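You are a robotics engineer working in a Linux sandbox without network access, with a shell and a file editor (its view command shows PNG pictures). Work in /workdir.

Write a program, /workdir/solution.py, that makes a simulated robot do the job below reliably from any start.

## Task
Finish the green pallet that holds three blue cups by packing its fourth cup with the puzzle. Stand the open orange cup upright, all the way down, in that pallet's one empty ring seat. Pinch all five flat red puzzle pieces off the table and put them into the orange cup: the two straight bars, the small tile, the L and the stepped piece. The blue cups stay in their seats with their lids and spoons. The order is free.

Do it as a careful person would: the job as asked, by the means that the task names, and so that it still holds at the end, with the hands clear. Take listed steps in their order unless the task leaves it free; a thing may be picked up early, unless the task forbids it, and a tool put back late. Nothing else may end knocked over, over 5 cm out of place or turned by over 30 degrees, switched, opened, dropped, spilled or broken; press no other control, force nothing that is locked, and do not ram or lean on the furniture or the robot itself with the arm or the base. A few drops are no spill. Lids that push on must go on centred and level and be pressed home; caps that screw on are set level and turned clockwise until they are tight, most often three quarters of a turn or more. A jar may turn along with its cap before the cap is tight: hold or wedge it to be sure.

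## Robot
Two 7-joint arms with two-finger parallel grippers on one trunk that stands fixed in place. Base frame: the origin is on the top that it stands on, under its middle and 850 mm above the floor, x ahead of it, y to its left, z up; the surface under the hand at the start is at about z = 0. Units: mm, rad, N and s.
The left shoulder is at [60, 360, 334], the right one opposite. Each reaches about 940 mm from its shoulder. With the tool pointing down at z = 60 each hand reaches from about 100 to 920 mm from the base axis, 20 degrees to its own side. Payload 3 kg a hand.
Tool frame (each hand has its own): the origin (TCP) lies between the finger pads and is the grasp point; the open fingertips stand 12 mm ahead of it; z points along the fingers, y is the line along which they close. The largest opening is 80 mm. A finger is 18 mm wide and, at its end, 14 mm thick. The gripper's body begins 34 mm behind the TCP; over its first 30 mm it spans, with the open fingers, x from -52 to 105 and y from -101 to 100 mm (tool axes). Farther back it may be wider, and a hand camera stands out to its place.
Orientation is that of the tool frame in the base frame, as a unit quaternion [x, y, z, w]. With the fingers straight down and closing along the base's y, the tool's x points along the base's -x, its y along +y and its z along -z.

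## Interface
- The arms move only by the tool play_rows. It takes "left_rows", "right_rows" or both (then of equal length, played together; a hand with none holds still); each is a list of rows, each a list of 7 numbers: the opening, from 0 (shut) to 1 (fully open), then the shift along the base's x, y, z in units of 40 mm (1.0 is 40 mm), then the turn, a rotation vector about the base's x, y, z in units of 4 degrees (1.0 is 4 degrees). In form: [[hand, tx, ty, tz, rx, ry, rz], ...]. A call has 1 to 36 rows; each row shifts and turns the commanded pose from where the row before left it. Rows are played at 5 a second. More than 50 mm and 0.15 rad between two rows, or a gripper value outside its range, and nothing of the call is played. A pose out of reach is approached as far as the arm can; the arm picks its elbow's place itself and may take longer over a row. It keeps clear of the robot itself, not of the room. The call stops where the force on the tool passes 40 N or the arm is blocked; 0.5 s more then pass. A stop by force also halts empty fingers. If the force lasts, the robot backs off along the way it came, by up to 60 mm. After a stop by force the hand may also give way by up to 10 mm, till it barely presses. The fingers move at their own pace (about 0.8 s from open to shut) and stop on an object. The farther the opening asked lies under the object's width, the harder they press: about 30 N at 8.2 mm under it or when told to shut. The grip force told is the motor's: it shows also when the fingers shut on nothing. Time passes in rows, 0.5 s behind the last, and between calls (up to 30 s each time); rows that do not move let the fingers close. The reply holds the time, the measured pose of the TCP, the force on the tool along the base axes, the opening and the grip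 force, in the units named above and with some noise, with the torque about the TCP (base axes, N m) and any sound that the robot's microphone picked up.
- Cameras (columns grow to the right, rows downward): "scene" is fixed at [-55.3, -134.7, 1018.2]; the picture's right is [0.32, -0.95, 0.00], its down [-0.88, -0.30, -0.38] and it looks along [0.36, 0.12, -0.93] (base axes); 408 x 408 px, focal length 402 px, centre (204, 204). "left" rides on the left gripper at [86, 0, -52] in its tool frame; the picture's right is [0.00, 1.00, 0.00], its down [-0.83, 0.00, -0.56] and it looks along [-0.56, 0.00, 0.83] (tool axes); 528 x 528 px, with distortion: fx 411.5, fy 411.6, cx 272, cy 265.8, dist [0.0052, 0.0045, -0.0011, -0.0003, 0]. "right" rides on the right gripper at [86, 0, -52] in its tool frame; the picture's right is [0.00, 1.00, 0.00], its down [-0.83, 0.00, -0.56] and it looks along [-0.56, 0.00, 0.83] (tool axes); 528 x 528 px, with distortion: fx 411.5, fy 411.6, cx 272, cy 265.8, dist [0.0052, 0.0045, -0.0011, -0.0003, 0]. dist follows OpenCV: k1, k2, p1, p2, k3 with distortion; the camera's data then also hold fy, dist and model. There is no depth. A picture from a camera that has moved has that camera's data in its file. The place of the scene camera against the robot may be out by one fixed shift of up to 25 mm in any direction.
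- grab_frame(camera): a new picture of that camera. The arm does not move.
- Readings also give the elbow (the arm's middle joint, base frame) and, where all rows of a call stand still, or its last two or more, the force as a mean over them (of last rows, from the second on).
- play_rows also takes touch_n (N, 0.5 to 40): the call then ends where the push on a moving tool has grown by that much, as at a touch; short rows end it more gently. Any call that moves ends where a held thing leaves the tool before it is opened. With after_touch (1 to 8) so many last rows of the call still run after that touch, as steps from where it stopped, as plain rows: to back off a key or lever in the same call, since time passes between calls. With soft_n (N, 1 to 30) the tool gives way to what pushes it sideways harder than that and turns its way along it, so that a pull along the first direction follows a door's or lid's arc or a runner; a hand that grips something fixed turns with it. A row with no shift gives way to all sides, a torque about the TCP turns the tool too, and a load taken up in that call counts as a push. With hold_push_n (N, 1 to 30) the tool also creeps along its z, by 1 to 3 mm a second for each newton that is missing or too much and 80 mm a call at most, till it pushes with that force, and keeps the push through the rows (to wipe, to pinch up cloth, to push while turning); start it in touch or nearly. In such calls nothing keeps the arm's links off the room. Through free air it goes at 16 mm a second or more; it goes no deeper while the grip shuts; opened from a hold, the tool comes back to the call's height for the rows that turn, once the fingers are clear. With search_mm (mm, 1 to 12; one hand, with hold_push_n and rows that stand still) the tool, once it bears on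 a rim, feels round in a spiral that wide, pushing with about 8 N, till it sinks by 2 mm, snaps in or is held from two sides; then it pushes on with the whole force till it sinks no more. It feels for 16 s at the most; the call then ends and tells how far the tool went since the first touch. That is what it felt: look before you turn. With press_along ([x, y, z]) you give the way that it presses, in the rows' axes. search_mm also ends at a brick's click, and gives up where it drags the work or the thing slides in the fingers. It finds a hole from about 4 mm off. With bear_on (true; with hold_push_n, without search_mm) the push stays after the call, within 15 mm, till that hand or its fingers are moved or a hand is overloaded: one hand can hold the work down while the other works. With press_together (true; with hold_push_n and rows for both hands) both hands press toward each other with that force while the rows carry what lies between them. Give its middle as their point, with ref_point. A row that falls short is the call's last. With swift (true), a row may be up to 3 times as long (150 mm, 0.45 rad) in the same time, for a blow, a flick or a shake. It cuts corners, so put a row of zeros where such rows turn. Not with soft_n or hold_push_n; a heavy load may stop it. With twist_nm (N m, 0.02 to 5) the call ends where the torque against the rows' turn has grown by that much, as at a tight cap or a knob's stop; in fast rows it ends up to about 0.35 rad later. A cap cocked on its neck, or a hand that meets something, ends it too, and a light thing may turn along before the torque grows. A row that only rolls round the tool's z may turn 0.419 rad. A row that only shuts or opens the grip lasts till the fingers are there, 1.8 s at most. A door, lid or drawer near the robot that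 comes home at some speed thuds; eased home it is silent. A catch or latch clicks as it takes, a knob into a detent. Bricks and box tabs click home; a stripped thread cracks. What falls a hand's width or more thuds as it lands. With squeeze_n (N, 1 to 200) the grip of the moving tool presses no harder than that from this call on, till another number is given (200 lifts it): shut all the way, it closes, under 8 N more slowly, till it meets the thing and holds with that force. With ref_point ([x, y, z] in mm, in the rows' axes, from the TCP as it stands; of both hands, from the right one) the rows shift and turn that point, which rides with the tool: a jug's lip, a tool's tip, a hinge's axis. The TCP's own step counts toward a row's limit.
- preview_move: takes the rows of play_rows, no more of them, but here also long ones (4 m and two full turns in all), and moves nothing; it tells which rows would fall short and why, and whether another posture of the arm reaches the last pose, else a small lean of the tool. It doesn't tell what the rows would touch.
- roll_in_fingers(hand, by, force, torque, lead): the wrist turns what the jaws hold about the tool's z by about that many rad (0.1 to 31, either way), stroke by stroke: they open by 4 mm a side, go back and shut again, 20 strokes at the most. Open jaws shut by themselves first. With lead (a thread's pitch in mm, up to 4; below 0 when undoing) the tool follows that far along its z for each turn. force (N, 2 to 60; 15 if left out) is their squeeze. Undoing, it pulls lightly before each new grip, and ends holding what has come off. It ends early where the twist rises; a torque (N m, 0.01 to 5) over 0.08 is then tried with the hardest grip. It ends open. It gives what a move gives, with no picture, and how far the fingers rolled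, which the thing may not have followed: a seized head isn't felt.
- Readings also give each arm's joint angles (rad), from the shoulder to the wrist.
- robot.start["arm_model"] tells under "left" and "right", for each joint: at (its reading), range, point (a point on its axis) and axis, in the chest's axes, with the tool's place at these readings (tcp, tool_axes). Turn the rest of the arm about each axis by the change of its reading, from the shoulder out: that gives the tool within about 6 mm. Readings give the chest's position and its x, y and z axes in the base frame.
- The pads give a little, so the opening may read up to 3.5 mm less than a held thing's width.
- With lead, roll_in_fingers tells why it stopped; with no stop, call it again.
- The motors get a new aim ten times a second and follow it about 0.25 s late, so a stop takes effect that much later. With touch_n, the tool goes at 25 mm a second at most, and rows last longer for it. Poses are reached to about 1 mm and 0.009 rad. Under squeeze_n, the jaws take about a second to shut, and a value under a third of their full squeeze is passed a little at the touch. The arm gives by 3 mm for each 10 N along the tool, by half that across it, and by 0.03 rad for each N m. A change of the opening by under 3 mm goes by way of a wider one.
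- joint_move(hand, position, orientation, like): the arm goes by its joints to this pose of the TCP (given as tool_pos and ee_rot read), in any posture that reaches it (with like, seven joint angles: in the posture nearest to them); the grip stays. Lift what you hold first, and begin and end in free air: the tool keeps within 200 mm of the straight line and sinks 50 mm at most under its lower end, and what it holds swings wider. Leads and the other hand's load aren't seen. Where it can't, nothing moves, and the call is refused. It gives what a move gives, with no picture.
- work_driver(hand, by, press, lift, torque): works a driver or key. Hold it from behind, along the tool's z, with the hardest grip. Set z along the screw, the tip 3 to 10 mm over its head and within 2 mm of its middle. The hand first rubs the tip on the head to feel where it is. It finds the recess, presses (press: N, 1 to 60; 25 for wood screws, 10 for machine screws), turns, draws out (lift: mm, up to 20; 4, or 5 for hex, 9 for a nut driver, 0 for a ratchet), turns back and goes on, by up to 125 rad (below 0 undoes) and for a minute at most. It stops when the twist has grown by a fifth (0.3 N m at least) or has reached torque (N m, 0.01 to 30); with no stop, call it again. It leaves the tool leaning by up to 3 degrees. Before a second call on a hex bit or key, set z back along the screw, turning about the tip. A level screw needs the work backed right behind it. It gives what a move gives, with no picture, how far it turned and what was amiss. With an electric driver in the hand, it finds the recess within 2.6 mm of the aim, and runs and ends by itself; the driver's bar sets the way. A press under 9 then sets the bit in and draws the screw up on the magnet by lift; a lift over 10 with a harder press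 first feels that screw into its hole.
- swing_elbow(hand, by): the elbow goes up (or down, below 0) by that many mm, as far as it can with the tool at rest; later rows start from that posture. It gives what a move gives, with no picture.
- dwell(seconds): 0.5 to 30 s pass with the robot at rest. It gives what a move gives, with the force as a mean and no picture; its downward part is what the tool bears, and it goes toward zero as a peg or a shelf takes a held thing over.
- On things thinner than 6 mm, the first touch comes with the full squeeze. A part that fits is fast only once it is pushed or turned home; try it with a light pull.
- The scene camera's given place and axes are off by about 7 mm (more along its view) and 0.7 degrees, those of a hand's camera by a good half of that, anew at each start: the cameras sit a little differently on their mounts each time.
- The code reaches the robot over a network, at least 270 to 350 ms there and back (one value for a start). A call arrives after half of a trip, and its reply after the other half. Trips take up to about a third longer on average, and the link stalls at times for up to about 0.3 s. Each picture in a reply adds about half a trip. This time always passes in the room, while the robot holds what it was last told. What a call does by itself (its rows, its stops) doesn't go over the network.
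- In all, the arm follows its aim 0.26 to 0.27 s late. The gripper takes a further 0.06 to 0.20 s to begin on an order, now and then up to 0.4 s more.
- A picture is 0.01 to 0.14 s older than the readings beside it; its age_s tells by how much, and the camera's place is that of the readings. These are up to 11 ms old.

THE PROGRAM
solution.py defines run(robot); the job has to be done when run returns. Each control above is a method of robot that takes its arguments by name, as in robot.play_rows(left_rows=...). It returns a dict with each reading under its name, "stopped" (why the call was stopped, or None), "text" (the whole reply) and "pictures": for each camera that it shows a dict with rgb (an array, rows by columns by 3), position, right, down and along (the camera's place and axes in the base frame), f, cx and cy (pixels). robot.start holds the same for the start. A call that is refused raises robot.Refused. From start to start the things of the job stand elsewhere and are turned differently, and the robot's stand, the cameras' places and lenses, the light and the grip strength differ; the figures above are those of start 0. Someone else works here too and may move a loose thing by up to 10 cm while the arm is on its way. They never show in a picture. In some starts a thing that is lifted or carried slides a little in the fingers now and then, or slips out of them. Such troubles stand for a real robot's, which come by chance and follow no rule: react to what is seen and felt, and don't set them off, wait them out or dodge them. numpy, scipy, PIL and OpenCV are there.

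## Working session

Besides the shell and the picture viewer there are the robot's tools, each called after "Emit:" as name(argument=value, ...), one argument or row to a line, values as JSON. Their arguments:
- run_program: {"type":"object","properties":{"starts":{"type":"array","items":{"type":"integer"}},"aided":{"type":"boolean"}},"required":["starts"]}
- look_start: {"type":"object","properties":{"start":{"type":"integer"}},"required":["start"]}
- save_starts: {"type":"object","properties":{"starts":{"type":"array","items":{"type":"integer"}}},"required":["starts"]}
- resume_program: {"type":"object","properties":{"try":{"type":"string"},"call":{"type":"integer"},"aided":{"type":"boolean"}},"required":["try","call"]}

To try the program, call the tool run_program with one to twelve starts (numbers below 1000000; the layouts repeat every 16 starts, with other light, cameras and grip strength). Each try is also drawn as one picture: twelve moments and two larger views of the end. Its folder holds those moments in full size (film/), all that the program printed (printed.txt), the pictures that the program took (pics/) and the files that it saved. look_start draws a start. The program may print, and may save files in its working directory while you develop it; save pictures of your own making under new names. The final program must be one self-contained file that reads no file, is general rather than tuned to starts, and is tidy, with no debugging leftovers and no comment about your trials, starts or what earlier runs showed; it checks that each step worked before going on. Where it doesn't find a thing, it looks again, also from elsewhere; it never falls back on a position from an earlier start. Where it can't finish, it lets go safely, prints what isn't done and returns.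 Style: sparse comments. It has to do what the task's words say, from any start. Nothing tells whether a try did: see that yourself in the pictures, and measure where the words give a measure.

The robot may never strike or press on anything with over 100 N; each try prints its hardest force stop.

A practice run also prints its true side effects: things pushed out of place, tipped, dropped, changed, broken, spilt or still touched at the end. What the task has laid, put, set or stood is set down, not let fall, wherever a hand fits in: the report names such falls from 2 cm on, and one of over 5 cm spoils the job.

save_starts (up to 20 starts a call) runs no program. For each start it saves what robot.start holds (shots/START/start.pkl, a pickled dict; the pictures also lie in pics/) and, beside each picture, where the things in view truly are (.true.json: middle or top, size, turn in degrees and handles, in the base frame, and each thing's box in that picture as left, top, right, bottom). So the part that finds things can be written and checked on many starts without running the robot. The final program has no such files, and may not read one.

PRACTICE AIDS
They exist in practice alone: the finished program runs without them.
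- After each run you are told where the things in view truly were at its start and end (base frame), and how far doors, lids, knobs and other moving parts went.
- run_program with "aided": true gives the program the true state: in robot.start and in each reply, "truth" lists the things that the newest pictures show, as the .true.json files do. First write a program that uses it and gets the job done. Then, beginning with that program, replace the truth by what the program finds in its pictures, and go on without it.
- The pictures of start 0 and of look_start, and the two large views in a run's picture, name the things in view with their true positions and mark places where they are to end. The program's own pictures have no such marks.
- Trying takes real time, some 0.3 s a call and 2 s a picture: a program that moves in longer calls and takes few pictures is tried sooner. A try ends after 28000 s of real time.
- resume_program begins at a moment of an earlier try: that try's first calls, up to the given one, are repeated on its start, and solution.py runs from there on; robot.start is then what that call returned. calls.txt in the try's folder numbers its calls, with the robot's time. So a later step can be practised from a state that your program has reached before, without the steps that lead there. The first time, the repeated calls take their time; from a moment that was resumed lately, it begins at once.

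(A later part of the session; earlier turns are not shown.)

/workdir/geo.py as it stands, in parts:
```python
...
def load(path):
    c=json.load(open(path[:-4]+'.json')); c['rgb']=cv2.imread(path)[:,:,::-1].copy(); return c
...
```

Emit:
run_program(
  starts=[800,801,802,803,804,805,806,807,808,809,810,811],
)

```text
start 800: the program ran to its end; ended at 603 s after 254 calls; force stops 0; side effects: none; picture: runs/027_start800/film.png
truly, at the start (base frame, mm): cup middle [215.0, -57.0, 48.0], turned -48.0 degrees; loaded pallet front right seat top [239.0, 119.0, 27.0], turned -45.0 degrees; L-shaped puzzle piece middle [339.0, -80.0, 3.0], turned 62.0 degrees; stepped puzzle piece middle [397.0, -428.0, 3.0], turned -162.0 degrees; puzzle tile middle [378.0, -284.0, 3.0], turned -159.0 degrees; puzzle bar middle [497.0, -67.0, 3.0], turned -164.0 degrees; puzzle bar middle [562.0, -218.0, 3.0], turned -25.0 degrees; coffee spoon middle [367.0, 193.0, 92.0], turned -21.0 degrees; lid stopper middle [318.0, 183.0, 131.0], turned to 0.0 degrees (shut 0.0, open 80.0); cup lid middle [320.0, 204.0, 119.0], turned -9.0 degrees; cup pallet middle [569.0, -498.0, 25.0], turned -45.0 degrees; cup middle [327.0, 199.0, 75.0], turned -9.0 degrees; puzzle tile middle [336.0, -237.0, 3.0], turned -45.0 degrees; lid stopper middle [260.0, 275.0, 131.0], turned to 0.0 degrees (shut 0.0, open 80.0); suction tool middle [766.0, -306.0, 60.0], turned -107.0 degrees; cup lid middle [242.0, 275.0, 119.0], turned 119.0 degrees
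truly, at the end (base frame, mm): cup middle [238.0, 128.0, 75.0], turned 93.0 degrees; loaded pallet front right seat top [239.0, 119.0, 27.0], turned -45.0 degrees; L-shaped puzzle piece middle [238.0, 118.0, 55.0], turned 123.0 degrees; stepped puzzle piece middle [238.0, 120.0, 37.0], turned -74.0 degrees; puzzle tile middle [239.0, 114.0, 42.0], turned -85.0 degrees; puzzle bar middle [239.0, 117.0, 49.0], turned -150.0 degrees; puzzle bar middle [240.0, 112.0, 60.0], turned 18.0 degrees; lid stopper middle [318.0, 183.0, 131.0], turned to 0.0 degrees (shut 0.0, open 80.0); cup lid middle [320.0, 204.0, 119.0], turned -9.0 degrees; cup lid middle [163.0, 191.0, 119.0], turned -174.0 degrees; lid stopper middle [157.0, 210.0, 131.0], turned to 0.0 degrees (shut 0.0, open 80.0); coffee spoon middle [366.0, 193.0, 92.0], turned -17.0 degrees; lid stopper middle [260.0, 275.0, 131.0], turned to 0.0 degrees (shut 0.0, open 80.0); coffee spoon middle [115.0, 189.0, 92.0], turned 178.0 degrees; cup lid middle [242.0, 275.0, 119.0], turned 119.0 degrees; cup middle [327.0, 199.0, 75.0], turned -9.0 degrees
truly, parts that move: lid stopper turns from 0 (shut) to 80 (open) degrees: 0 at the start, 0 to 0 on the way, 0 at the end; lid stopper turns from 0 (shut) to 80 (open) degrees: 0 at the start, 0 to 0 on the way, 0 at the end; lid stopper turns from 0 (shut) to 80 (open) degrees: 0 at the start, 0 to 0 on the way, 0 at the end; lid stopper turns from 0 (shut) to 80 (open) degrees: 0 at the start, 0 to 0 on the way, 0 at the end
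Setback: a move ended early (stopped in row 15 (right hand): the held thing left the tool; the commanded pose is now the measured one)
Setback: the piece is not squarely between the fingers
Setback: a move ended early (stopped in row 10 (right hand): the held thing left the tool; the commanded pose is now the measured one)
Setback: a move ended early (stopped in row 23 (right hand): the held thing left the tool; the commanded pose is now the measured one)
Setback: a move ended early (stopped in row 11 (right hand): the held thing left the tool; the commanded pose is now the measured one)
Done: the cup is seated and holds the five red pieces.

start 801: the program ran to its end; ended at 393 s after 170 calls; force stops 0; side effects: none; picture: runs/027_start801/film.png
truly, at the start (base frame, mm): cup middle [349.0, -34.0, 48.0], turned -4.0 degrees; loaded pallet front right seat top [453.0, 221.0, 27.0], turned -90.0 degrees; L-shaped puzzle piece middle [198.0, -124.0, 3.0], turned -86.0 degrees; stepped puzzle piece middle [248.0, -298.0, 3.0], turned -54.0 degrees; puzzle tile middle [540.0, -478.0, 3.0], turned 108.0 degrees; puzzle bar middle [573.0, -398.0, 3.0], turned -155.0 degrees; puzzle bar middle [445.0, -175.0, 3.0], turned 85.0 degrees; lid stopper middle [555.0, 211.0, 131.0], turned to 0.0 degrees (shut 0.0, open 80.0); coffee spoon middle [596.0, 183.0, 92.0], turned -66.0 degrees; cup lid middle [570.0, 224.0, 119.0], turned -54.0 degrees; suction tool middle [525.0, -608.0, 60.0], turned -152.0 degrees; cup middle [572.0, 215.0, 75.0], turned -54.0 degrees; cup pallet middle [250.0, -605.0, 25.0], turned -90.0 degrees; cup lid middle [450.0, 325.0, 119.0], turned 141.0 degrees
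truly, at the end (base frame, mm): cup middle [459.0, 229.0, 75.0], turned 45.0 degrees; loaded pallet front right seat top [453.0, 222.0, 27.0], turned -90.0 degrees; L-shaped puzzle piece middle [454.0, 224.0, 52.0], turned -82.0 degrees; stepped puzzle piece middle [453.0, 224.0, 58.0], turned 55.0 degrees; puzzle tile middle [456.0, 227.0, 46.0], turned 165.0 degrees; puzzle bar middle [450.0, 223.0, 40.0], turned -99.0 degrees; puzzle bar middle [454.0, 222.0, 34.0], turned 131.0 degrees; lid stopper middle [555.0, 211.0, 131.0], turned to 0.0 degrees (shut 0.0, open 80.0); cup lid middle [570.0, 224.0, 119.0], turned -54.0 degrees; cup lid middle [450.0, 325.0, 119.0], turned 141.0 degrees; lid stopper middle [459.0, 344.0, 131.0], turned to 0.0 degrees (shut 0.0, open 80.0); coffee spoon middle [596.0, 183.0, 92.0], turned -62.0 degrees; lid stopper middle [578.0, 316.0, 131.0], turned to 0.0 degrees (shut 0.0, open 80.0); cup lid middle [565.0, 329.0, 119.0], turned 74.0 degrees; coffee spoon middle [415.0, 358.0, 92.0], turned 133.0 degrees; cup middle [572.0, 215.0, 75.0], turned -54.0 degrees
truly, parts that move: lid stopper turns from 0 (shut) to 80 (open) degrees: 0 at the start, 0 to 0 on the way, 0 at the end; lid stopper turns from 0 (shut) to 80 (open) degrees: 0 at the start, 0 to 0 on the way, 0 at the end; lid stopper turns from 0 (shut) to 80 (open) degrees: 0 at the start, 0 to 0 on the way, 0 at the end; lid stopper turns from 0 (shut) to 80 (open) degrees: 0 at the start, 0 to 0 on the way, 0 at the end
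Setback: the stepped piece is not where it was
Done: the cup is seated and holds the five red pieces.

start 802: the program ran to its end; ended at 420 s after 173 calls; force stops 0; side effects: none; picture: runs/027_start802/film.png
truly, at the start (base frame, mm): cup middle [411.0, -6.0, 48.0], turned -152.0 degrees; loaded pallet front right seat top [453.0, 234.0, 27.0], turned -90.0 degrees; L-shaped puzzle piece middle [376.0, -303.0, 3.0], turned 3.0 degrees; stepped puzzle piece middle [203.0, -235.0, 3.0], turned -72.0 degrees; puzzle tile middle [577.0, -353.0, 3.0], turned 100.0 degrees; puzzle bar middle [409.0, -185.0, 3.0], turned 133.0 degrees; puzzle bar middle [386.0, -420.0, 3.0], turned -36.0 degrees; coffee spoon middle [596.0, 196.0, 92.0], turned -66.0 degrees; lid stopper middle [555.0, 224.0, 131.0], turned to 0.0 degrees (shut 0.0, open 80.0); suction tool middle [525.0, -558.0, 60.0], turned -152.0 degrees; cup lid middle [570.0, 237.0, 119.0], turned -54.0 degrees; cup pallet middle [250.0, -555.0, 25.0], turned -90.0 degrees; cup middle [572.0, 228.0, 75.0], turned -54.0 degrees
truly, at the end (base frame, mm): cup middle [460.0, 241.0, 75.0], turned 42.0 degrees; loaded pallet front right seat top [453.0, 234.0, 27.0], turned -90.0 degrees; L-shaped puzzle piece middle [450.0, 237.0, 44.0], turned 53.0 degrees; stepped puzzle piece middle [456.0, 234.0, 54.0], turned -47.0 degrees; puzzle tile middle [455.0, 227.0, 45.0], turned -168.0 degrees; puzzle bar middle [453.0, 233.0, 68.0], turned 41.0 degrees; puzzle bar middle [460.0, 230.0, 57.0], turned 48.0 degrees; lid stopper middle [555.0, 224.0, 131.0], turned to 0.0 degrees (shut 0.0, open 80.0); cup lid middle [570.0, 237.0, 119.0], turned -54.0 degrees; cup lid middle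 [450.0, 338.0, 119.0], turned 141.0 degrees; lid stopper middle [459.0, 357.0, 131.0], turned to 0.0 degrees (shut 0.0, open 80.0); coffee spoon middle [596.0, 196.0, 92.0], turned -62.0 degrees; lid stopper middle [578.0, 329.0, 131.0], turned to 0.0 degrees (shut 0.0, open 80.0); cup lid middle [565.0, 342.0, 119.0], turned 74.0 degrees; coffee spoon middle [415.0, 371.0, 92.0], turned 133.0 degrees; cup middle [572.0, 228.0, 75.0], turned -54.0 degrees
truly, parts that move: lid stopper turns from 0 (shut) to 80 (open) degrees: 0 at the start, 0 to 0 on the way, 0 at the end; lid stopper turns from 0 (shut) to 80 (open) degrees: 0 at the start, 0 to 0 on the way, 0 at the end; lid stopper turns from 0 (shut) to 80 (open) degrees: 0 at the start, 0 to 0 on the way, 0 at the end; lid stopper turns from 0 (shut) to 80 (open) degrees: 0 at the start, 0 to 0 on the way, 0 at the end
Setback: a move ended early (stopped in row 20 (right hand): the held thing left the tool; the commanded pose is now the measured one)
Done: the cup is seated and holds the five red pieces.

start 803: the program ran to its end; ended at 345 s after 144 calls; force stops 0; side effects: none; picture: runs/027_start803/film.png
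truly, at the start (base frame, mm): cup middle [361.0, -57.0, 48.0], turned 176.0 degrees; loaded pallet front right seat top [421.0, 190.0, 27.0], turned -90.0 degrees; L-shaped puzzle piece middle [429.0, -175.0, 3.0], turned 5.0 degrees; stepped puzzle piece middle [567.0, -439.0, 3.0], turned -136.0 degrees; puzzle tile middle [389.0, -439.0, 3.0], turned -7.0 degrees; puzzle bar middle [464.0, -402.0, 3.0], turned 133.0 degrees; puzzle bar middle [367.0, -207.0, 3.0], turned -5.0 degrees; coffee spoon middle [564.0, 152.0, 92.0], turned -66.0 degrees; suction tool middle [525.0, -558.0, 60.0], turned -152.0 degrees; cup pallet middle [250.0, -555.0, 25.0], turned -90.0 degrees; cup lid middle [538.0, 193.0, 119.0], turned -54.0 degrees; cup middle [540.0, 184.0, 75.0], turned -54.0 degrees; puzzle tile middle [238.0, -130.0, 3.0], turned -90.0 degrees
truly, at the end (base frame, mm): cup middle [427.0, 196.0, 75.0], turned 43.0 degrees; loaded pallet front right seat top [421.0, 190.0, 27.0], turned -90.0 degrees; L-shaped puzzle piece middle [415.0, 193.0, 44.0], turned 46.0 degrees; stepped puzzle piece middle [422.0, 190.0, 59.0], turned -79.0 degrees; puzzle tile middle [425.0, 191.0, 64.0], turned 58.0 degrees; puzzle bar middle [420.0, 191.0, 48.0], turned -139.0 degrees; puzzle bar middle [427.0, 181.0, 45.0], turned 41.0 degrees; lid stopper middle [523.0, 180.0, 131.0], turned to 0.0 degrees (shut 0.0, open 80.0); cup lid middle [538.0, 193.0, 119.0], turned -54.0 degrees; cup lid middle [418.0, 294.0, 119.0], turned 141.0 degrees; lid stopper middle [427.0, 313.0, 131.0], turned to 0.0 degrees (shut 0.0, open 80.0); coffee spoon middle [564.0, 152.0, 92.0], turned -62.0 degrees; lid stopper middle [546.0, 285.0, 131.0], turned to 0.0 degrees (shut 0.0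, open 80.0); cup lid middle [533.0, 298.0, 119.0], turned 74.0 degrees; coffee spoon middle [383.0, 327.0, 92.0], turned 133.0 degrees; cup middle [540.0, 184.0, 75.0], turned -54.0 degrees
truly, parts that move: lid stopper turns from 0 (shut) to 80 (open) degrees: 0 at the start, 0 to 0 on the way, 0 at the end; lid stopper turns from 0 (shut) to 80 (open) degrees: 0 at the start, 0 to 0 on the way, 0 at the end; lid stopper turns from 0 (shut) to 80 (open) degrees: 0 at the start, 0 to 0 on the way, 0 at the end; lid stopper turns from 0 (shut) to 80 (open) degrees: 0 at the start, 0 to 0 on the way, 0 at the end
Done: the cup is seated and holds the five red pieces.

start 804: the program ran to its end; ended at 423 s after 177 calls; force stops 0; side effects: none; picture: runs/027_start804/film.png
truly, at the start (base frame, mm): cup middle [440.0, -63.0, 48.0], turned -7.0 degrees; loaded pallet front right seat top [453.0, 86.0, 27.0], turned -90.0 degrees; L-shaped puzzle piece middle [261.0, -169.0, 3.0], turned -32.0 degrees; stepped puzzle piece middle [626.0, -584.0, 3.0], turned -177.0 degrees; puzzle tile middle [244.0, -458.0, 3.0], turned 41.0 degrees; puzzle bar middle [465.0, -547.0, 3.0], turned -165.0 degrees; puzzle bar middle [535.0, -541.0, 3.0], turned 70.0 degrees; suction tool middle [525.0, -608.0, 60.0], turned -152.0 degrees; lid stopper middle [555.0, 76.0, 131.0], turned to 0.0 degrees (shut 0.0, open 80.0); coffee spoon middle [596.0, 48.0, 92.0], turned -66.0 degrees; cup lid middle [570.0, 89.0, 119.0], turned -54.0 degrees; cup pallet middle [250.0, -605.0, 25.0], turned -90.0 degrees; cup middle [572.0, 80.0, 75.0], turned -54.0 degrees; lid stopper middle [578.0, 181.0, 131.0], turned to 0.0 degrees (shut 0.0, open 80.0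); cup lid middle [450.0, 190.0, 119.0], turned 141.0 degrees; lid stopper middle [459.0, 209.0, 131.0], turned to 0.0 degrees (shut 0.0, open 80.0)
truly, at the end (base frame, mm): cup middle [461.0, 92.0, 75.0], turned 43.0 degrees; loaded pallet front right seat top [453.0, 86.0, 27.0], turned -90.0 degrees; L-shaped puzzle piece middle [455.0, 87.0, 49.0], turned -16.0 degrees; stepped puzzle piece middle [450.0, 90.0, 61.0], turned -119.0 degrees; puzzle bar middle [457.0, 85.0, 34.0], turned -110.0 degrees; puzzle bar middle [448.0, 82.0, 54.0], turned 123.0 degrees; lid stopper middle [555.0, 76.0, 131.0], turned to 0.0 degrees (shut 0.0, open 80.0); cup lid middle [571.0, 89.0, 119.0], turned -54.0 degrees; cup lid middle [451.0, 190.0, 119.0], turned 141.0 degrees; lid stopper middle [459.0, 209.0, 131.0], turned to 0.0 degrees (shut 0.0, open 80.0); coffee spoon middle [596.0, 48.0, 92.0], turned -61.0 degrees; lid stopper middle [579.0, 181.0, 131.0], turned to 0.0 degrees (shut 0.0, open 80.0); cup lid middle [566.0, 194.0, 119.0], turned 74.0 degrees; coffee spoon middle [416.0, 223.0, 92.0], turned 135.0 degrees; cup middle [573.0, 80.0, 75.0], turned -54.0 degrees; cup middle [446.0, 198.0, 75.0], turned 141.0 degrees
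truly, parts that move: lid stopper turns from 0 (shut) to 80 (open) degrees: 0 at the start, 0 to 0 on the way, 0 at the end; lid stopper turns from 0 (shut) to 80 (open) degrees: 0 at the start, 0 to 0 on the way, 0 at the end; lid stopper turns from 0 (shut) to 80 (open) degrees: 0 at the start, 0 to 0 on the way, 0 at the end; lid stopper turns from 0 (shut) to 80 (open) degrees: 0 at the start, 0 to 0 on the way, 0 at the end; lid stopper turns from 0 (shut) to 80 (open) degrees: 0 at the start, 0 to 0 on the way, 0 at the end
Setback: the fingers touched something above the piece's foot
Done: the cup is seated and holds the five red pieces.

start 805: the program ran to its end; ended at 421 s after 177 calls; force stops 0; side effects: none; picture: runs/027_start805/film.png
truly, at the start (base frame, mm): cup middle [310.0, -30.0, 48.0], turned -52.0 degrees; loaded pallet front right seat top [330.0, 190.0, 27.0], turned -90.0 degrees; L-shaped puzzle piece middle [196.0, -303.0, 3.0], turned 13.0 degrees; stepped puzzle piece middle [254.0, -134.0, 3.0], turned -52.0 degrees; puzzle tile middle [110.0, -195.0, 3.0], turned 175.0 degrees; puzzle bar middle [624.0, -163.0, 3.0], turned -114.0 degrees; puzzle bar middle [361.0, -306.0, 3.0], turned -106.0 degrees; lid stopper middle [455.0, 285.0, 131.0], turned to 0.0 degrees (shut 0.0, open 80.0); cup lid middle [442.0, 298.0, 119.0], turned 74.0 degrees; coffee spoon middle [457.0, 344.0, 92.0], turned 62.0 degrees; cup lid middle [447.0, 193.0, 119.0], turned -54.0 degrees; lid stopper middle [432.0, 180.0, 131.0], turned to 0.0 degrees (shut 0.0, open 80.0); coffee spoon middle [473.0, 152.0, 92.0], turned -66.0 degrees; lid stopper middle [336.0, 313.0, 131.0], turned to 0.0 degrees (shut 0.0, open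 80.0); cup middle [446.0, 306.0, 75.0], turned 74.0 degrees; cup lid middle [327.0, 294.0, 119.0], turned 141.0 degrees
truly, at the end (base frame, mm): cup middle [337.0, 184.0, 75.0], turned -43.0 degrees; loaded pallet front right seat top [330.0, 190.0, 27.0], turned -90.0 degrees; L-shaped puzzle piece middle [330.0, 190.0, 49.0], turned 56.0 degrees; stepped puzzle piece middle [328.0, 189.0, 40.0], turned -38.0 degrees; puzzle tile middle [331.0, 191.0, 55.0], turned 168.0 degrees; puzzle bar middle [330.0, 185.0, 61.0], turned -72.0 degrees; lid stopper middle [432.0, 180.0, 131.0], turned to 0.0 degrees (shut 0.0, open 80.0); cup lid middle [447.0, 193.0, 119.0], turned -54.0 degrees; cup lid middle [327.0, 294.0, 119.0], turned 141.0 degrees; lid stopper middle [336.0, 313.0, 131.0], turned to 0.0 degrees (shut 0.0, open 80.0); coffee spoon middle [473.0, 152.0, 92.0], turned -62.0 degrees; lid stopper middle [455.0, 285.0, 131.0], turned to 0.0 degrees (shut 0.0, open 80.0); cup lid middle [442.0, 298.0, 119.0], turned 74.0 degrees; coffee spoon middle [292.0, 327.0, 92.0], turned 133.0 degrees; cup middle [449.0, 184.0, 75.0], turned -54.0 degrees; cup middle [323.0, 302.0, 75.0], turned 141.0 degrees
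truly, parts that move: lid stopper turns from 0 (shut) to 80 (open) degrees: 0 at the start, 0 to 0 on the way, 0 at the end; lid stopper turns from 0 (shut) to 80 (open) degrees: 0 at the start, 0 to 0 on the way, 0 at the end; lid stopper turns from 0 (shut) to 80 (open) degrees: 0 at the start, 0 to 0 on the way, 0 at the end; lid stopper turns from 0 (shut) to 80 (open) degrees: 0 at the start, 0 to 0 on the way, 0 at the end
Setback: a move ended early (stopped in row 17 (right hand): the held thing left the tool; the commanded pose is now the measured one)
Done: the cup is seated and holds the five red pieces.

start 806: the program ran to its end; ended at 431 s after 183 calls; force stops 0; side effects: none; picture: runs/027_start806/film.png
truly, at the start (base frame, mm): cup middle [404.0, -40.0, 48.0], turned 22.0 degrees; loaded pallet front right seat top [453.0, 245.0, 27.0], turned -90.0 degrees; L-shaped puzzle piece middle [370.0, -383.0, 3.0], turned -73.0 degrees; stepped puzzle piece middle [293.0, -297.0, 3.0], turned -27.0 degrees; puzzle tile middle [587.0, -335.0, 3.0], turned -161.0 degrees; puzzle bar middle [571.0, -142.0, 3.0], turned -138.0 degrees; puzzle bar middle [509.0, -437.0, 3.0], turned 18.0 degrees; coffee spoon middle [596.0, 207.0, 92.0], turned -66.0 degrees; lid stopper middle [555.0, 234.0, 131.0], turned to 0.0 degrees (shut 0.0, open 80.0); cup lid middle [570.0, 248.0, 119.0], turned -54.0 degrees; cup middle [572.0, 239.0, 75.0], turned -54.0 degrees; lid stopper middle [578.0, 340.0, 131.0], turned to 0.0 degrees (shut 0.0, open 80.0); suction tool middle [524.0, -608.0, 60.0], turned -152.0 degrees; cup lid middle [565.0, 353.0, 119.0], turned 74.0 degrees; cup lid middle [451.0, 349.0, 119.0], turned 141.0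 degrees; lid stopper middle [459.0, 368.0, 131.0], turned to 0.0 degrees (shut 0.0, open 80.0)
truly, at the end (base frame, mm): cup middle [459.0, 253.0, 75.0], turned 47.0 degrees; loaded pallet front right seat top [453.0, 246.0, 27.0], turned -90.0 degrees; L-shaped puzzle piece middle [452.0, 253.0, 55.0], turned -22.0 degrees; stepped puzzle piece middle [453.0, 247.0, 37.0], turned 36.0 degrees; puzzle tile middle [451.0, 244.0, 61.0], turned -106.0 degrees; puzzle bar middle [449.0, 250.0, 48.0], turned -117.0 degrees; puzzle bar middle [448.0, 249.0, 42.0], turned 75.0 degrees; lid stopper middle [555.0, 235.0, 131.0], turned to 0.0 degrees (shut 0.0, open 80.0); cup lid middle [570.0, 248.0, 119.0], turned -54.0 degrees; cup lid middle [451.0, 350.0, 119.0], turned 141.0 degrees; lid stopper middle [460.0, 368.0, 131.0], turned to 0.0 degrees (shut 0.0, open 80.0); coffee spoon middle [596.0, 207.0, 92.0], turned -62.0 degrees; lid stopper middle [579.0, 340.0, 131.0], turned to 0.0 degrees (shut 0.0, open 80.0); cup lid middle [566.0, 353.0, 119.0], turned 74.0 degrees; coffee spoon middle [416.0, 383.0, 92.0], turned 133.0 degrees; cup middle [572.0, 239.0, 75.0], turned -54.0 degrees
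truly, parts that move: lid stopper turns from 0 (shut) to 80 (open) degrees: 0 at the start, 0 to 0 on the way, 0 at the end; lid stopper turns from 0 (shut) to 80 (open) degrees: 0 at the start, 0 to 0 on the way, 0 at the end; lid stopper turns from 0 (shut) to 80 (open) degrees: 0 at the start, 0 to 0 on the way, 0 at the end; lid stopper turns from 0 (shut) to 80 (open) degrees: 0 at the start, 0 to 0 on the way, 0 at the end; lid stopper turns from 0 (shut) to 80 (open) degrees: 0 at the start, 0 to 0 on the way, 0 at the end; lid stopper turns from 0 (shut) to 80 (open) degrees: 0 at the start, 0 to 0 on the way, 0 at the end
Setback: a move ended early (None)
Done: the cup is seated and holds the five red pieces.

start 807: the program ran to its end; ended at 496 s after 220 calls; force stops 0; side effects: none; picture: runs/027_start807/film.png
truly, at the start (base frame, mm): cup middle [298.0, 26.0, 48.0], turned 72.0 degrees; L-shaped puzzle piece middle [198.0, -333.0, 3.0], turned 30.0 degrees; stepped puzzle piece middle [566.0, -285.0, 3.0], turned -50.0 degrees; puzzle tile middle [316.0, -359.0, 3.0], turned 159.0 degrees; puzzle bar middle [564.0, -24.0, 3.0], turned 88.0 degrees; puzzle bar middle [486.0, -234.0, 3.0], turned -116.0 degrees; coffee spoon middle [596.0, 194.0, 92.0], turned -66.0 degrees; lid stopper middle [555.0, 222.0, 131.0], turned to 0.0 degrees (shut 0.0, open 80.0); cup lid middle [570.0, 235.0, 119.0], turned -54.0 degrees; cup middle [572.0, 226.0, 75.0], turned -54.0 degrees; suction tool middle [525.0, -558.0, 60.0], turned -152.0 degrees; lid stopper middle [578.0, 327.0, 131.0], turned to 0.0 degrees (shut 0.0, open 80.0); cup lid middle [565.0, 340.0, 119.0], turned 74.0 degrees; cup pallet middle [250.0, -555.0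, 25.0], turned -90.0 degrees; cup lid middle [450.0, 336.0, 119.0], turned 141.0 degrees; lid stopper middle [459.0, 355.0, 131.0], turned to 0.0 degrees (shut 0.0, open 80.0)
truly, at the end (base frame, mm): cup middle [459.0, 238.0, 75.0], turned 40.0 degrees; loaded pallet front right seat top [453.0, 232.0, 27.0], turned -90.0 degrees; L-shaped puzzle piece middle [450.0, 250.0, 66.0], turned -156.0 degrees; stepped puzzle piece middle [448.0, 227.0, 46.0], turned -7.0 degrees; puzzle tile middle [455.0, 227.0, 52.0], turned -178.0 degrees; puzzle bar middle [450.0, 233.0, 40.0], turned 93.0 degrees; lid stopper middle [555.0, 222.0, 131.0], turned to 0.0 degrees (shut 0.0, open 80.0); cup lid middle [570.0, 235.0, 119.0], turned -54.0 degrees; cup lid middle [450.0, 336.0, 119.0], turned 141.0 degrees; lid stopper middle [459.0, 355.0, 131.0], turned to 0.0 degrees (shut 0.0, open 80.0); coffee spoon middle [596.0, 194.0, 92.0], turned -61.0 degrees; lid stopper middle [578.0, 327.0, 131.0], turned to 0.0 degrees (shut 0.0, open 80.0); cup lid middle [565.0, 340.0, 119.0], turned 74.0 degrees; coffee spoon middle [415.0, 369.0, 92.0], turned 134.0 degrees; cup middle [572.0, 226.0, 75.0], turned -54.0 degrees; cup middle [446.0, 344.0, 75.0], turned 141.0 degrees
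truly, parts that move: lid stopper turns from 0 (shut) to 80 (open) degrees: 0 at the start, 0 to 0 on the way, 0 at the end; lid stopper turns from 0 (shut) to 80 (open) degrees: 0 at the start, 0 to 0 on the way, 0 at the end; lid stopper turns from 0 (shut) to 80 (open) degrees: 0 at the start, 0 to 0 on the way, 0 at the end; lid stopper turns from 0 (shut) to 80 (open) degrees: 0 at the start, 0 to 0 on the way, 0 at the end
Setback: the cup did not come between the fingers
Setback: a move ended early (stopped in row 5 (right hand): the held thing left the tool; the commanded pose is now the measured one)
Done: the cup is seated and holds the five red pieces.

start 808: the program ran to its end; ended at 350 s after 146 calls; force stops 0; side effects: none; picture: runs/027_start808/film.png
truly, at the start (base frame, mm): cup middle [340.0, -17.0, 48.0], turned -20.0 degrees; loaded pallet front right seat top [398.0, 140.0, 27.0], turned -90.0 degrees; L-shaped puzzle piece middle [527.0, -392.0, 3.0], turned -143.0 degrees; stepped puzzle piece middle [398.0, -217.0, 3.0], turned 116.0 degrees; puzzle tile middle [393.0, -402.0, 3.0], turned -134.0 degrees; puzzle bar middle [444.0, -333.0, 3.0], turned 169.0 degrees; puzzle bar middle [530.0, -289.0, 3.0], turned -86.0 degrees; coffee spoon middle [541.0, 102.0, 92.0], turned -66.0 degrees; lid stopper middle [500.0, 130.0, 131.0], turned to 0.0 degrees (shut 0.0, open 80.0); cup lid middle [515.0, 143.0, 119.0], turned -54.0 degrees; cup middle [517.0, 134.0, 75.0], turned -54.0 degrees; lid stopper middle [523.0, 235.0, 131.0], turned to 0.0 degrees (shut 0.0, open 80.0); suction tool middle [525.0, -608.0, 60.0], turned -152.0 degrees; cup lid middle [510.0, 248.0, 119.0], turned 74.0 degrees;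 cup lid middle [395.0, 244.0, 119.0], turned 141.0 degrees; lid stopper middle [404.0, 263.0, 131.0], turned to 0.0 degrees (shut 0.0, open 80.0)
truly, at the end (base frame, mm): cup middle [403.0, 148.0, 75.0], turned 49.0 degrees; loaded pallet front right seat top [398.0, 140.0, 27.0], turned -90.0 degrees; L-shaped puzzle piece middle [401.0, 144.0, 53.0], turned -87.0 degrees; stepped puzzle piece middle [400.0, 142.0, 46.0], turned 144.0 degrees; puzzle tile middle [399.0, 141.0, 59.0], turned -69.0 degrees; puzzle bar middle [398.0, 141.0, 34.0], turned -139.0 degrees; puzzle bar middle [399.0, 144.0, 40.0], turned -44.0 degrees; lid stopper middle [500.0, 130.0, 131.0], turned to 0.0 degrees (shut 0.0, open 80.0); cup lid middle [515.0, 143.0, 119.0], turned -54.0 degrees; cup lid middle [395.0, 244.0, 119.0], turned 141.0 degrees; lid stopper middle [404.0, 263.0, 131.0], turned to 0.0 degrees (shut 0.0, open 80.0); coffee spoon middle [541.0, 102.0, 92.0], turned -62.0 degrees; lid stopper middle [523.0, 235.0, 131.0], turned to 0.0 degrees (shut 0.0, open 80.0); cup lid middle [510.0, 248.0, 119.0], turned 74.0 degrees; coffee spoon middle [360.0, 277.0, 92.0], turned 133.0 degrees; cup middle [517.0, 134.0, 75.0], turned -54.0 degrees
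truly, parts that move: lid stopper turns from 0 (shut) to 80 (open) degrees: 0 at the start, 0 to 0 on the way, 0 at the end; lid stopper turns from 0 (shut) to 80 (open) degrees: 0 at the start, 0 to 0 on the way, 0 at the end; lid stopper turns from 0 (shut) to 80 (open) degrees: 0 at the start, 0 to 0 on the way, 0 at the end; lid stopper turns from 0 (shut) to 80 (open) degrees: 0 at the start, 0 to 0 on the way, 0 at the end
Done: the cup is seated and holds the five red pieces.

start 809: the program ran to its end; ended at 351 s after 148 calls; force stops 0; side effects: none; picture: runs/027_start809/film.png
truly, at the start (base frame, mm): cup middle [229.0, -54.0, 48.0], turned 108.0 degrees; L-shaped puzzle piece middle [373.0, -283.0, 3.0], turned 161.0 degrees; stepped puzzle piece middle [542.0, -425.0, 3.0], turned -176.0 degrees; puzzle tile middle [346.0, -601.0, 3.0], turned -127.0 degrees; puzzle bar middle [446.0, -88.0, 3.0], turned 119.0 degrees; puzzle bar middle [384.0, -208.0, 3.0], turned -29.0 degrees; coffee spoon middle [509.0, 102.0, 92.0], turned -66.0 degrees; lid stopper middle [468.0, 129.0, 131.0], turned to 0.0 degrees (shut 0.0, open 80.0); cup lid middle [483.0, 143.0, 119.0], turned -54.0 degrees; cup middle [485.0, 134.0, 75.0], turned -54.0 degrees; cup lid middle [478.0, 248.0, 119.0], turned 74.0 degrees; suction tool middle [474.0, -608.0, 60.0], turned -152.0 degrees; cup pallet middle [200.0, -605.0, 25.0], turned -90.0 degrees; cup pallet middle [423.0, 194.0, 25.0], turned -90.0 degrees; coffee spoon middle [493.0, 293.0, 92.0], turned 62.0 degrees
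truly, at the end (base frame, mm): cup middle [372.0, 147.0, 75.0], turned 44.0 degrees; loaded pallet front right seat top [366.0, 140.0, 27.0], turned -90.0 degrees; L-shaped puzzle piece middle [366.0, 141.0, 49.0], turned -126.0 degrees; stepped puzzle piece middle [365.0, 146.0, 54.0], turned -108.0 degrees; puzzle tile middle [359.0, 144.0, 60.0], turned -11.0 degrees; puzzle bar middle [368.0, 145.0, 41.0], turned 142.0 degrees; puzzle bar middle [367.0, 140.0, 34.0], turned -16.0 degrees; lid stopper middle [468.0, 129.0, 131.0], turned to 0.0 degrees (shut 0.0, open 80.0); cup lid middle [483.0, 143.0, 119.0], turned -54.0 degrees; cup lid middle [364.0, 244.0, 119.0], turned 141.0 degrees; lid stopper middle [372.0, 263.0, 131.0], turned to 0.0 degrees (shut 0.0, open 80.0); coffee spoon middle [509.0, 102.0, 92.0], turned -59.0 degrees; lid stopper middle [491.0, 235.0, 131.0], turned to 0.0 degrees (shut 0.0, open 80.0); cup lid middle [478.0, 248.0, 119.0], turned 74.0 degrees; coffee spoon middle [329.0, 277.0, 92.0], turned 136.0 degrees; cup middle [485.0, 134.0, 75.0], turned -54.0 degrees
truly, parts that move: lid stopper turns from 0 (shut) to 80 (open) degrees: 0 at the start, 0 to 0 on the way, 0 at the end; lid stopper turns from 0 (shut) to 80 (open) degrees: 0 at the start, 0 to 0 on the way, 0 at the end; lid stopper turns from 0 (shut) to 80 (open) degrees: 0 at the start, 0 to 0 on the way, 0 at the end; lid stopper turns from 0 (shut) to 80 (open) degrees: 0 at the start, 0 to 0 on the way, 0 at the end
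Done: the cup is seated and holds the five red pieces.

start 810: the program ran to its end; ended at 345 s after 146 calls; force stops 0; side effects: none; picture: runs/027_start810/film.png
truly, at the start (base frame, mm): cup middle [278.0, -89.0, 48.0], turned -159.0 degrees; loaded pallet front right seat top [453.0, 127.0, 27.0], turned -90.0 degrees; L-shaped puzzle piece middle [569.0, -245.0, 3.0], turned 57.0 degrees; stepped puzzle piece middle [516.0, -327.0, 3.0], turned 12.0 degrees; puzzle tile middle [285.0, -359.0, 3.0], turned -11.0 degrees; puzzle bar middle [513.0, -166.0, 3.0], turned 61.0 degrees; puzzle bar middle [508.0, -402.0, 3.0], turned -86.0 degrees; suction tool middle [525.0, -558.0, 60.0], turned -152.0 degrees; lid stopper middle [555.0, 117.0, 131.0], turned to 0.0 degrees (shut 0.0, open 80.0); coffee spoon middle [596.0, 89.0, 92.0], turned -66.0 degrees; cup lid middle [570.0, 130.0, 119.0], turned -54.0 degrees; cup pallet middle [250.0, -555.0, 25.0], turned -90.0 degrees; cup middle [572.0, 121.0, 75.0], turned -54.0 degrees; lid stopper middle [578.0, 222.0, 131.0], turned to 0.0 degrees (shut 0.0, open 80.0); cup lid middle [565.0, 235.0, 119.0], turned 74.0 degrees; cup lid middle [450.0, 231.0, 119.0], turned 141.0 degrees
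truly, at the end (base frame, mm): cup middle [461.0, 132.0, 75.0], turned 43.0 degrees; loaded pallet front right seat top [453.0, 127.0, 27.0], turned -90.0 degrees; L-shaped puzzle piece middle [455.0, 126.0, 50.0], turned 120.0 degrees; stepped puzzle piece middle [455.0, 126.0, 37.0], turned 55.0 degrees; puzzle tile middle [457.0, 134.0, 62.0], turned 35.0 degrees; puzzle bar middle [454.0, 129.0, 43.0], turned 90.0 degrees; puzzle bar middle [454.0, 126.0, 56.0], turned -44.0 degrees; lid stopper middle [555.0, 117.0, 131.0], turned to 0.0 degrees (shut 0.0, open 80.0); cup lid middle [570.0, 130.0, 119.0], turned -54.0 degrees; cup lid middle [450.0, 231.0, 119.0], turned 141.0 degrees; lid stopper middle [459.0, 250.0, 131.0], turned to 0.0 degrees (shut 0.0, open 80.0); coffee spoon middle [596.0, 89.0, 92.0], turned -62.0 degrees; lid stopper middle [578.0, 222.0, 131.0], turned to 0.0 degrees (shut 0.0, open 80.0); cup lid middle [565.0, 235.0, 119.0], turned 74.0 degrees; coffee spoon middle [415.0, 264.0, 92.0], turned 133.0 degrees; cup middle [572.0, 121.0, 75.0], turned -54.0 degrees
truly, parts that move: lid stopper turns from 0 (shut) to 80 (open) degrees: 0 at the start, 0 to 0 on the way, 0 at the end; lid stopper turns from 0 (shut) to 80 (open) degrees: 0 at the start, 0 to 0 on the way, 0 at the end; lid stopper turns from 0 (shut) to 80 (open) degrees: 0 at the start, 0 to 0 on the way, 0 at the end; lid stopper turns from 0 (shut) to 80 (open) degrees: 0 at the start, 0 to 0 on the way, 0 at the end
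Done: the cup is seated and holds the five red pieces.

start 811: the program ran to its end; ended at 462 s after 193 calls; force stops 0; side effects: none; picture: runs/027_start811/film.png
truly, at the start (base frame, mm): cup middle [342.0, -169.0, 48.0], turned 88.0 degrees; loaded pallet front right seat top [453.0, 121.0, 27.0], turned -90.0 degrees; L-shaped puzzle piece middle [509.0, -158.0, 3.0], turned 4.0 degrees; stepped puzzle piece middle [664.0, -660.0, -5.0], turned -86.0 degrees; puzzle tile middle [255.0, -285.0, 3.0], turned -101.0 degrees; puzzle bar middle [420.0, -249.0, 3.0], turned -49.0 degrees; puzzle bar middle [556.0, -374.0, 3.0], turned 124.0 degrees; lid stopper middle [555.0, 111.0, 131.0], turned to 0.0 degrees (shut 0.0, open 80.0); coffee spoon middle [596.0, 83.0, 92.0], turned -66.0 degrees; cup lid middle [570.0, 124.0, 119.0], turned -54.0 degrees; suction tool middle [525.0, -558.0, 60.0], turned -152.0 degrees; cup pallet middle [250.0, -555.0, 25.0], turned -90.0 degrees; cup middle [572.0, 115.0, 75.0], turned -54.0 degrees; cup lid middle [565.0, 229.0, 119.0], turned 74.0 degrees; cup lid middle [450.0, 225.0, 119.0], turned 141.0 degrees; cup middle [569.0, 237.0, 75.0], turned 74.0 degrees
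truly, at the end (base frame, mm): cup middle [459.0, 127.0, 75.0], turned 48.0 degrees; loaded pallet front right seat top [453.0, 122.0, 27.0], turned -90.0 degrees; L-shaped puzzle piece middle [451.0, 121.0, 53.0], turned 35.0 degrees; stepped puzzle piece middle [452.0, 119.0, 59.0], turned -15.0 degrees; puzzle tile middle [460.0, 125.0, 46.0], turned -46.0 degrees; puzzle bar middle [454.0, 120.0, 34.0], turned -13.0 degrees; puzzle bar middle [451.0, 116.0, 40.0], turned 146.0 degrees; lid stopper middle [555.0, 111.0, 131.0], turned to 0.0 degrees (shut 0.0, open 80.0); cup lid middle [570.0, 124.0, 119.0], turned -54.0 degrees; cup lid middle [450.0, 225.0, 119.0], turned 141.0 degrees; lid stopper middle [459.0, 244.0, 131.0], turned to 0.0 degrees (shut 0.0, open 80.0); coffee spoon middle [596.0, 83.0, 92.0], turned -62.0 degrees; lid stopper middle [578.0, 216.0, 131.0], turned to 0.0 degrees (shut 0.0, open 80.0); cup lid middle [565.0, 229.0, 119.0], turned 74.0 degrees; coffee spoon middle [415.0, 258.0, 92.0], turned 133.0 degrees; cup middle [572.0, 115.0, 75.0], turned -54.0 degrees
truly, parts that move: lid stopper turns from 0 (shut) to 80 (open) degrees: 0 at the start, 0 to 0 on the way, 0 at the end; lid stopper turns from 0 (shut) to 80 (open) degrees: 0 at the start, 0 to 0 on the way, 0 at the end; lid stopper turns from 0 (shut) to 80 (open) degrees: 0 at the start, 0 to 0 on the way, 0 at the end; lid stopper turns from 0 (shut) to 80 (open) degrees: 0 at the start, 0 to 0 on the way, 0 at the end
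Setback: the piece is not squarely between the fingers
Setback: the stepped piece does not stay in its place
Done: the cup is seated and holds the five red pieces.
```

```bash
cd /workdir; ls runs/027_start807 runs/027_start807/pics | head -40; head -70 runs/027_start807/calls.txt | cut -c1-200; cat tl.py
```

```text
runs/027_start807:
calls.txt
film
film.png
pics
printed.txt
solution.py

runs/027_start807/pics:
000_left.json
000_left.png
000_right.json
000_right.png
000_scene.json
000_scene.png
005_right.json
005_right.png
007_right.json
007_right.png
011_right.json
011_right.png
013_right.json
013_right.png
016_right.json
016_right.png
019_right.json
019_right.png
022_right.json
022_right.png
025_right.json
025_right.png
028_right.json
028_right.png
031_right.json
031_right.png
034_right.json
034_right.png
036_right.json
036_right.png
039_right.json
1 3.7 s play_rows
2 4.7 s play_rows
3 8.4 s play_rows
4 8.8 s grab_frame
5 11.0 s play_rows
6 11.3 s grab_frame
7 14.0 s play_rows
8 15.5 s play_rows
9 15.8 s grab_frame
10 18.9 s play_rows
11 19.2 s grab_frame
12 22.2 s play_rows
13 22.6 s grab_frame
14 25.4 s play_rows
15 26.9 s play_rows
16 27.2 s grab_frame
17 29.3 s play_rows
18 29.6 s grab_frame
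19 32.1 s play_rows
20 33.6 s play_rows
21 33.9 s grab_frame
22 37.4 s play_rows
23 37.8 s grab_frame
24 43.5 s play_rows
25 43.8 s grab_frame
26 49.0 s play_rows
27 49.3 s grab_frame
28 53.2 s play_rows
29 53.5 s grab_frame
30 73.4 s play_rows
31 73.7 s grab_frame
32 78.9 s play_rows
33 79.2 s grab_frame
34 82.3 s play_rows
35 82.6 s grab_frame
36 86.0 s play_rows
37 86.3 s grab_frame
38 88.2 s preview_move
39 93.5 s play_rows
40 93.8 s grab_frame
41 99.1 s play_rows
42 100.9 s play_rows
43 102.8 s play_rows
44 104.8 s play_rows
45 106.5 s play_rows
46 111.1 s play_rows
47 111.4 s grab_frame
48 114.9 s play_rows
49 115.2 s grab_frame
50 117.7 s play_rows
51 118.1 s grab_frame
52 120.3 s play_rows
53 121.8 s play_rows
54 122.1 s grab_frame
55 125.0 s play_rows
56 125.4 s grab_frame
57 128.5 s play_rows
58 128.9 s grab_frame
59 131.9 s play_rows
60 132.3 s grab_frame
61 134.9 s play_rows
62 135.3 s grab_frame
63 137.5 s play_rows
64 137.9 s grab_frame
65 152.6 s play_rows
66 153.0 s grab_frame
67 157.9 s play_rows
68 158.3 s grab_frame
69 161.6 s play_rows
70 161.9 s grab_frame
import re,glob,cv2,numpy as np,time
exec(open('/workdir/main.py').read())
from geo import load
np.set_printoptions(precision=2,suppress=True,linewidth=200)
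def run_views(run):
    """{call: (file, view, pose)} with the logged mount"""
    L=open(f'/workdir/runs/{run}/log.txt').read().split('\n')
    m=[l for l in L if 'fit_mount' in l]
    mount=np.array(re.search(r'-> \[([^\]]*)\]',m[0]).group(1).split(),float) if m else np.zeros(6)
    fs=[f for f in sorted(glob.glob(f'/workdir/runs/{run}/pics/*right.png')) if '/000_' not in f]
    out={};i=0;gap=80;pose=None
    for l in L:
        if 'play r' in l:
            gap=float(re.search(r'gap ([\d.\-]+)',l).group(1))
            g=re.findall(r'\[([-\d. ]+)\]',l); pose=np.array(g[0].split()+g[1].split(),float)
        if 'grab right' in l:
            out[int(l[1:4])]=(fs[i],gap,mount,pose); i+=1
    return out,L
def view(e): return View(load(e[0]),e[1],e[2])
```

View /workdir/runs/027_start807/film.png

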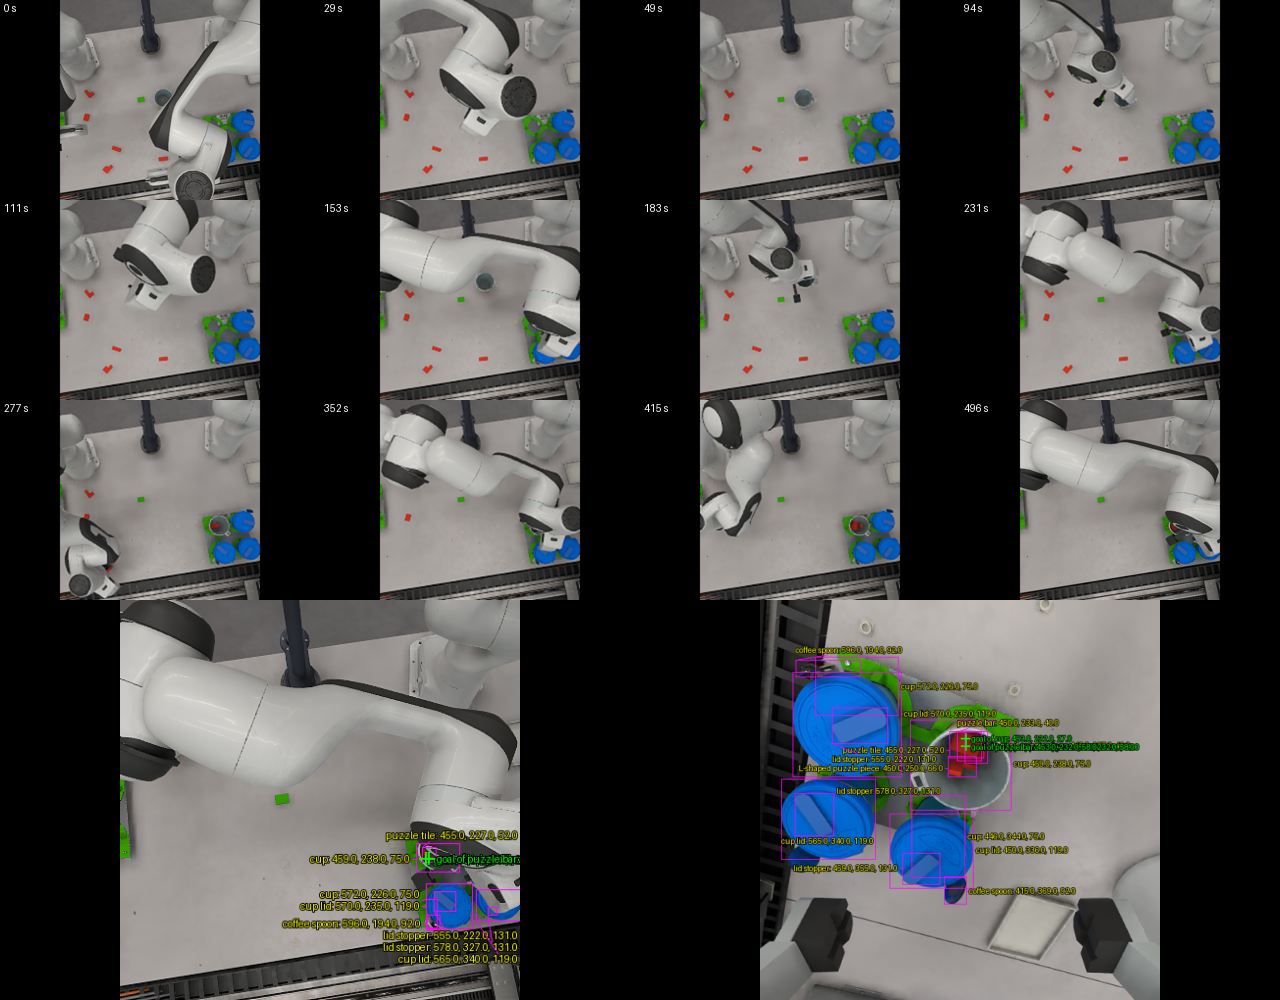

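```bash
cd /workdir; ls runs/027_start807/pics/*right.png | sed 's/.*\///' | tr '\n' ' '; echo; cat mont.py; python3 - <<'EOF'
import glob,json,numpy as np
for r in (807,804,805):
    fs=sorted(glob.glob(f'/workdir/runs/027_start{r}/pics/*right.json'))
    print(r,[(f.split('/')[-1][:3],[int(v) for v in json.load(open(f))['position']]) for f in fs if json.load(open(f))['position'][2]<300])
EOF
```

```text
000_right.png 005_right.png 007_right.png 011_right.png 013_right.png 016_right.png 019_right.png 022_right.png 025_right.png 028_right.png 031_right.png 034_right.png 036_right.png 039_right.png 042_right.png 044_right.png 047_right.png 051_right.png 061_right.png 063_right.png 066_right.png 069_right.png 072_right.png 074_right.png 077_right.png 079_right.png 081_right.png 084_right.png 086_right.png 089_right.png 091_right.png 095_right.png 101_right.png 108_right.png 111_right.png 114_right.png 123_right.png 127_right.png 131_right.png 139_right.png 143_right.png 147_right.png 155_right.png 159_right.png 163_right.png 174_right.png 183_right.png 187_right.png 192_right.png 195_right.png 197_right.png 200_right.png 202_right.png 204_right.png 207_right.png 209_right.png 211_right.png 214_right.png 223_right.png 228_right.png 233_right.png 235_right.png 237_right.png 241_right.png 243_right.png 245_right.png 247_right.png 249_right.png 251_right.png 255_right.png 257_right.png 
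import sys, cv2, numpy as np
def mont(files, out, cols=3, sc=1.0):
    ims=[]
    for f in files:
        im=cv2.imread(f) if isinstance(f,str) else f
        im=cv2.resize(im,(int(528*sc),int(528*sc*im.shape[0]/im.shape[1])),interpolation=cv2.INTER_AREA if sc<1 else cv2.INTER_CUBIC)
        if isinstance(f,str): cv2.putText(im,f.split('/')[-1][:-4],(3,14),0,0.45,(0,255,255),1)
        ims.append(im)
    H=max(i.shape[0] for i in ims)
    ims=[np.pad(i,((0,H-i.shape[0]),(0,0),(0,0))) for i in ims]
    while len(ims)%cols: ims.append(np.zeros_like(ims[0]))
    cv2.imwrite(out,np.vstack([np.hstack(ims[i:i+cols]) for i in range(0,len(ims),cols)]))
if __name__=='__main__':
    mont(sys.argv[4:],sys.argv[1],int(sys.argv[2]),float(sys.argv[3]))
807 [('042', [401, 157, 295]), ('051', [315, -81, 209]), ('086', [399, 154, 295]), ('095', [308, -15, 208]), ('101', [504, 148, 198]), ('114', [447, -310, 113]), ('123', [470, 148, 238]), ('127', [469, 145, 239]), ('131', [561, -110, 117]), ('139', [484, 150, 237]), ('143', [484, 150, 237]), ('147', [626, -358, 116]), ('155', [542, 233, 239]), ('159', [542, 235, 238]), ('163', [307, -387, 151]), ('174', [213, -324, 160]), ('183', [424, 153, 238]), ('187', [424, 146, 237]), ('214', [256, -316, 132]), ('223', [401, 164, 240]), ('228', [397, 163, 234])]
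804 [('053', [333, -53, 207]), ('061', [382, 20, 195]), ('076', [436, -437, 88]), ('085', [373, 93, 240]), ('089', [371, 94, 238]), ('093', [606, -584, 156]), ('099', [254, -446, 157]), ('108', [488, 5, 238]), ('112', [490, 6, 236]), ('116', [351, -235, 67]), ('124', [519, 54, 239]), ('129', [523, 48, 237]), ('134', [538, -406, 69]), ('142', [375, 122, 239]), ('146', [369, 127, 238]), ('172', [561, -543, 150]), ('180', [422, -6, 240]), ('184', [429, 0, 237])]
805 [('048', [225, -81, 210]), ('055', [263, 118, 199]), ('069', [338, -391, 115]), ('078', [382, 120, 238]), ('083', [386, 122, 237]), ('086', [299, -198, 131]), ('095', [399, 127, 236]), ('099', [399, 129, 237]), ('103', [586, -243, 114]), ('115', [198, -303, 155]), ('123', [286, 114, 237]), ('128', [287, 114, 237]), ('132', [105, -225, 152]), ('140', [312, 98, 238]), ('145', [312, 98, 238]), ('172', [495, -108, 116]), ('179', [357, 107, 237]), ('184', [359, 105, 237])]
```

```bash
cd /workdir; p=runs/027_start807/pics; python3 mont.py tmp/m.png 4 0.6 $p/044_right.png $p/047_right.png $p/051_right.png $p/061_right.png $p/089_right.png $p/091_right.png $p/095_right.png $p/101_right.png
python3 - <<'EOF'
import cv2,numpy as np
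rows=[]
for r,ns in ((804,['089','112','129','146','184']),(805,['083','099','128','145','184']),(807,['127','143','159','187','228'])):
    row=[]
    for n in ns:
        im=cv2.imread(f'/workdir/runs/027_start{r}/pics/{n}_right.png')[130:430,122:422].copy()
        im=cv2.resize(im,(256,256),interpolation=cv2.INTER_AREA); cv2.putText(im,f'{r} {n}',(3,14),0,0.45,(0,255,255),1); row.append(im)
    rows.append(np.hstack(row))
cv2.imwrite('/workdir/tmp/m2.png',np.vstack(rows))
EOF
```

```text
(no output)
```

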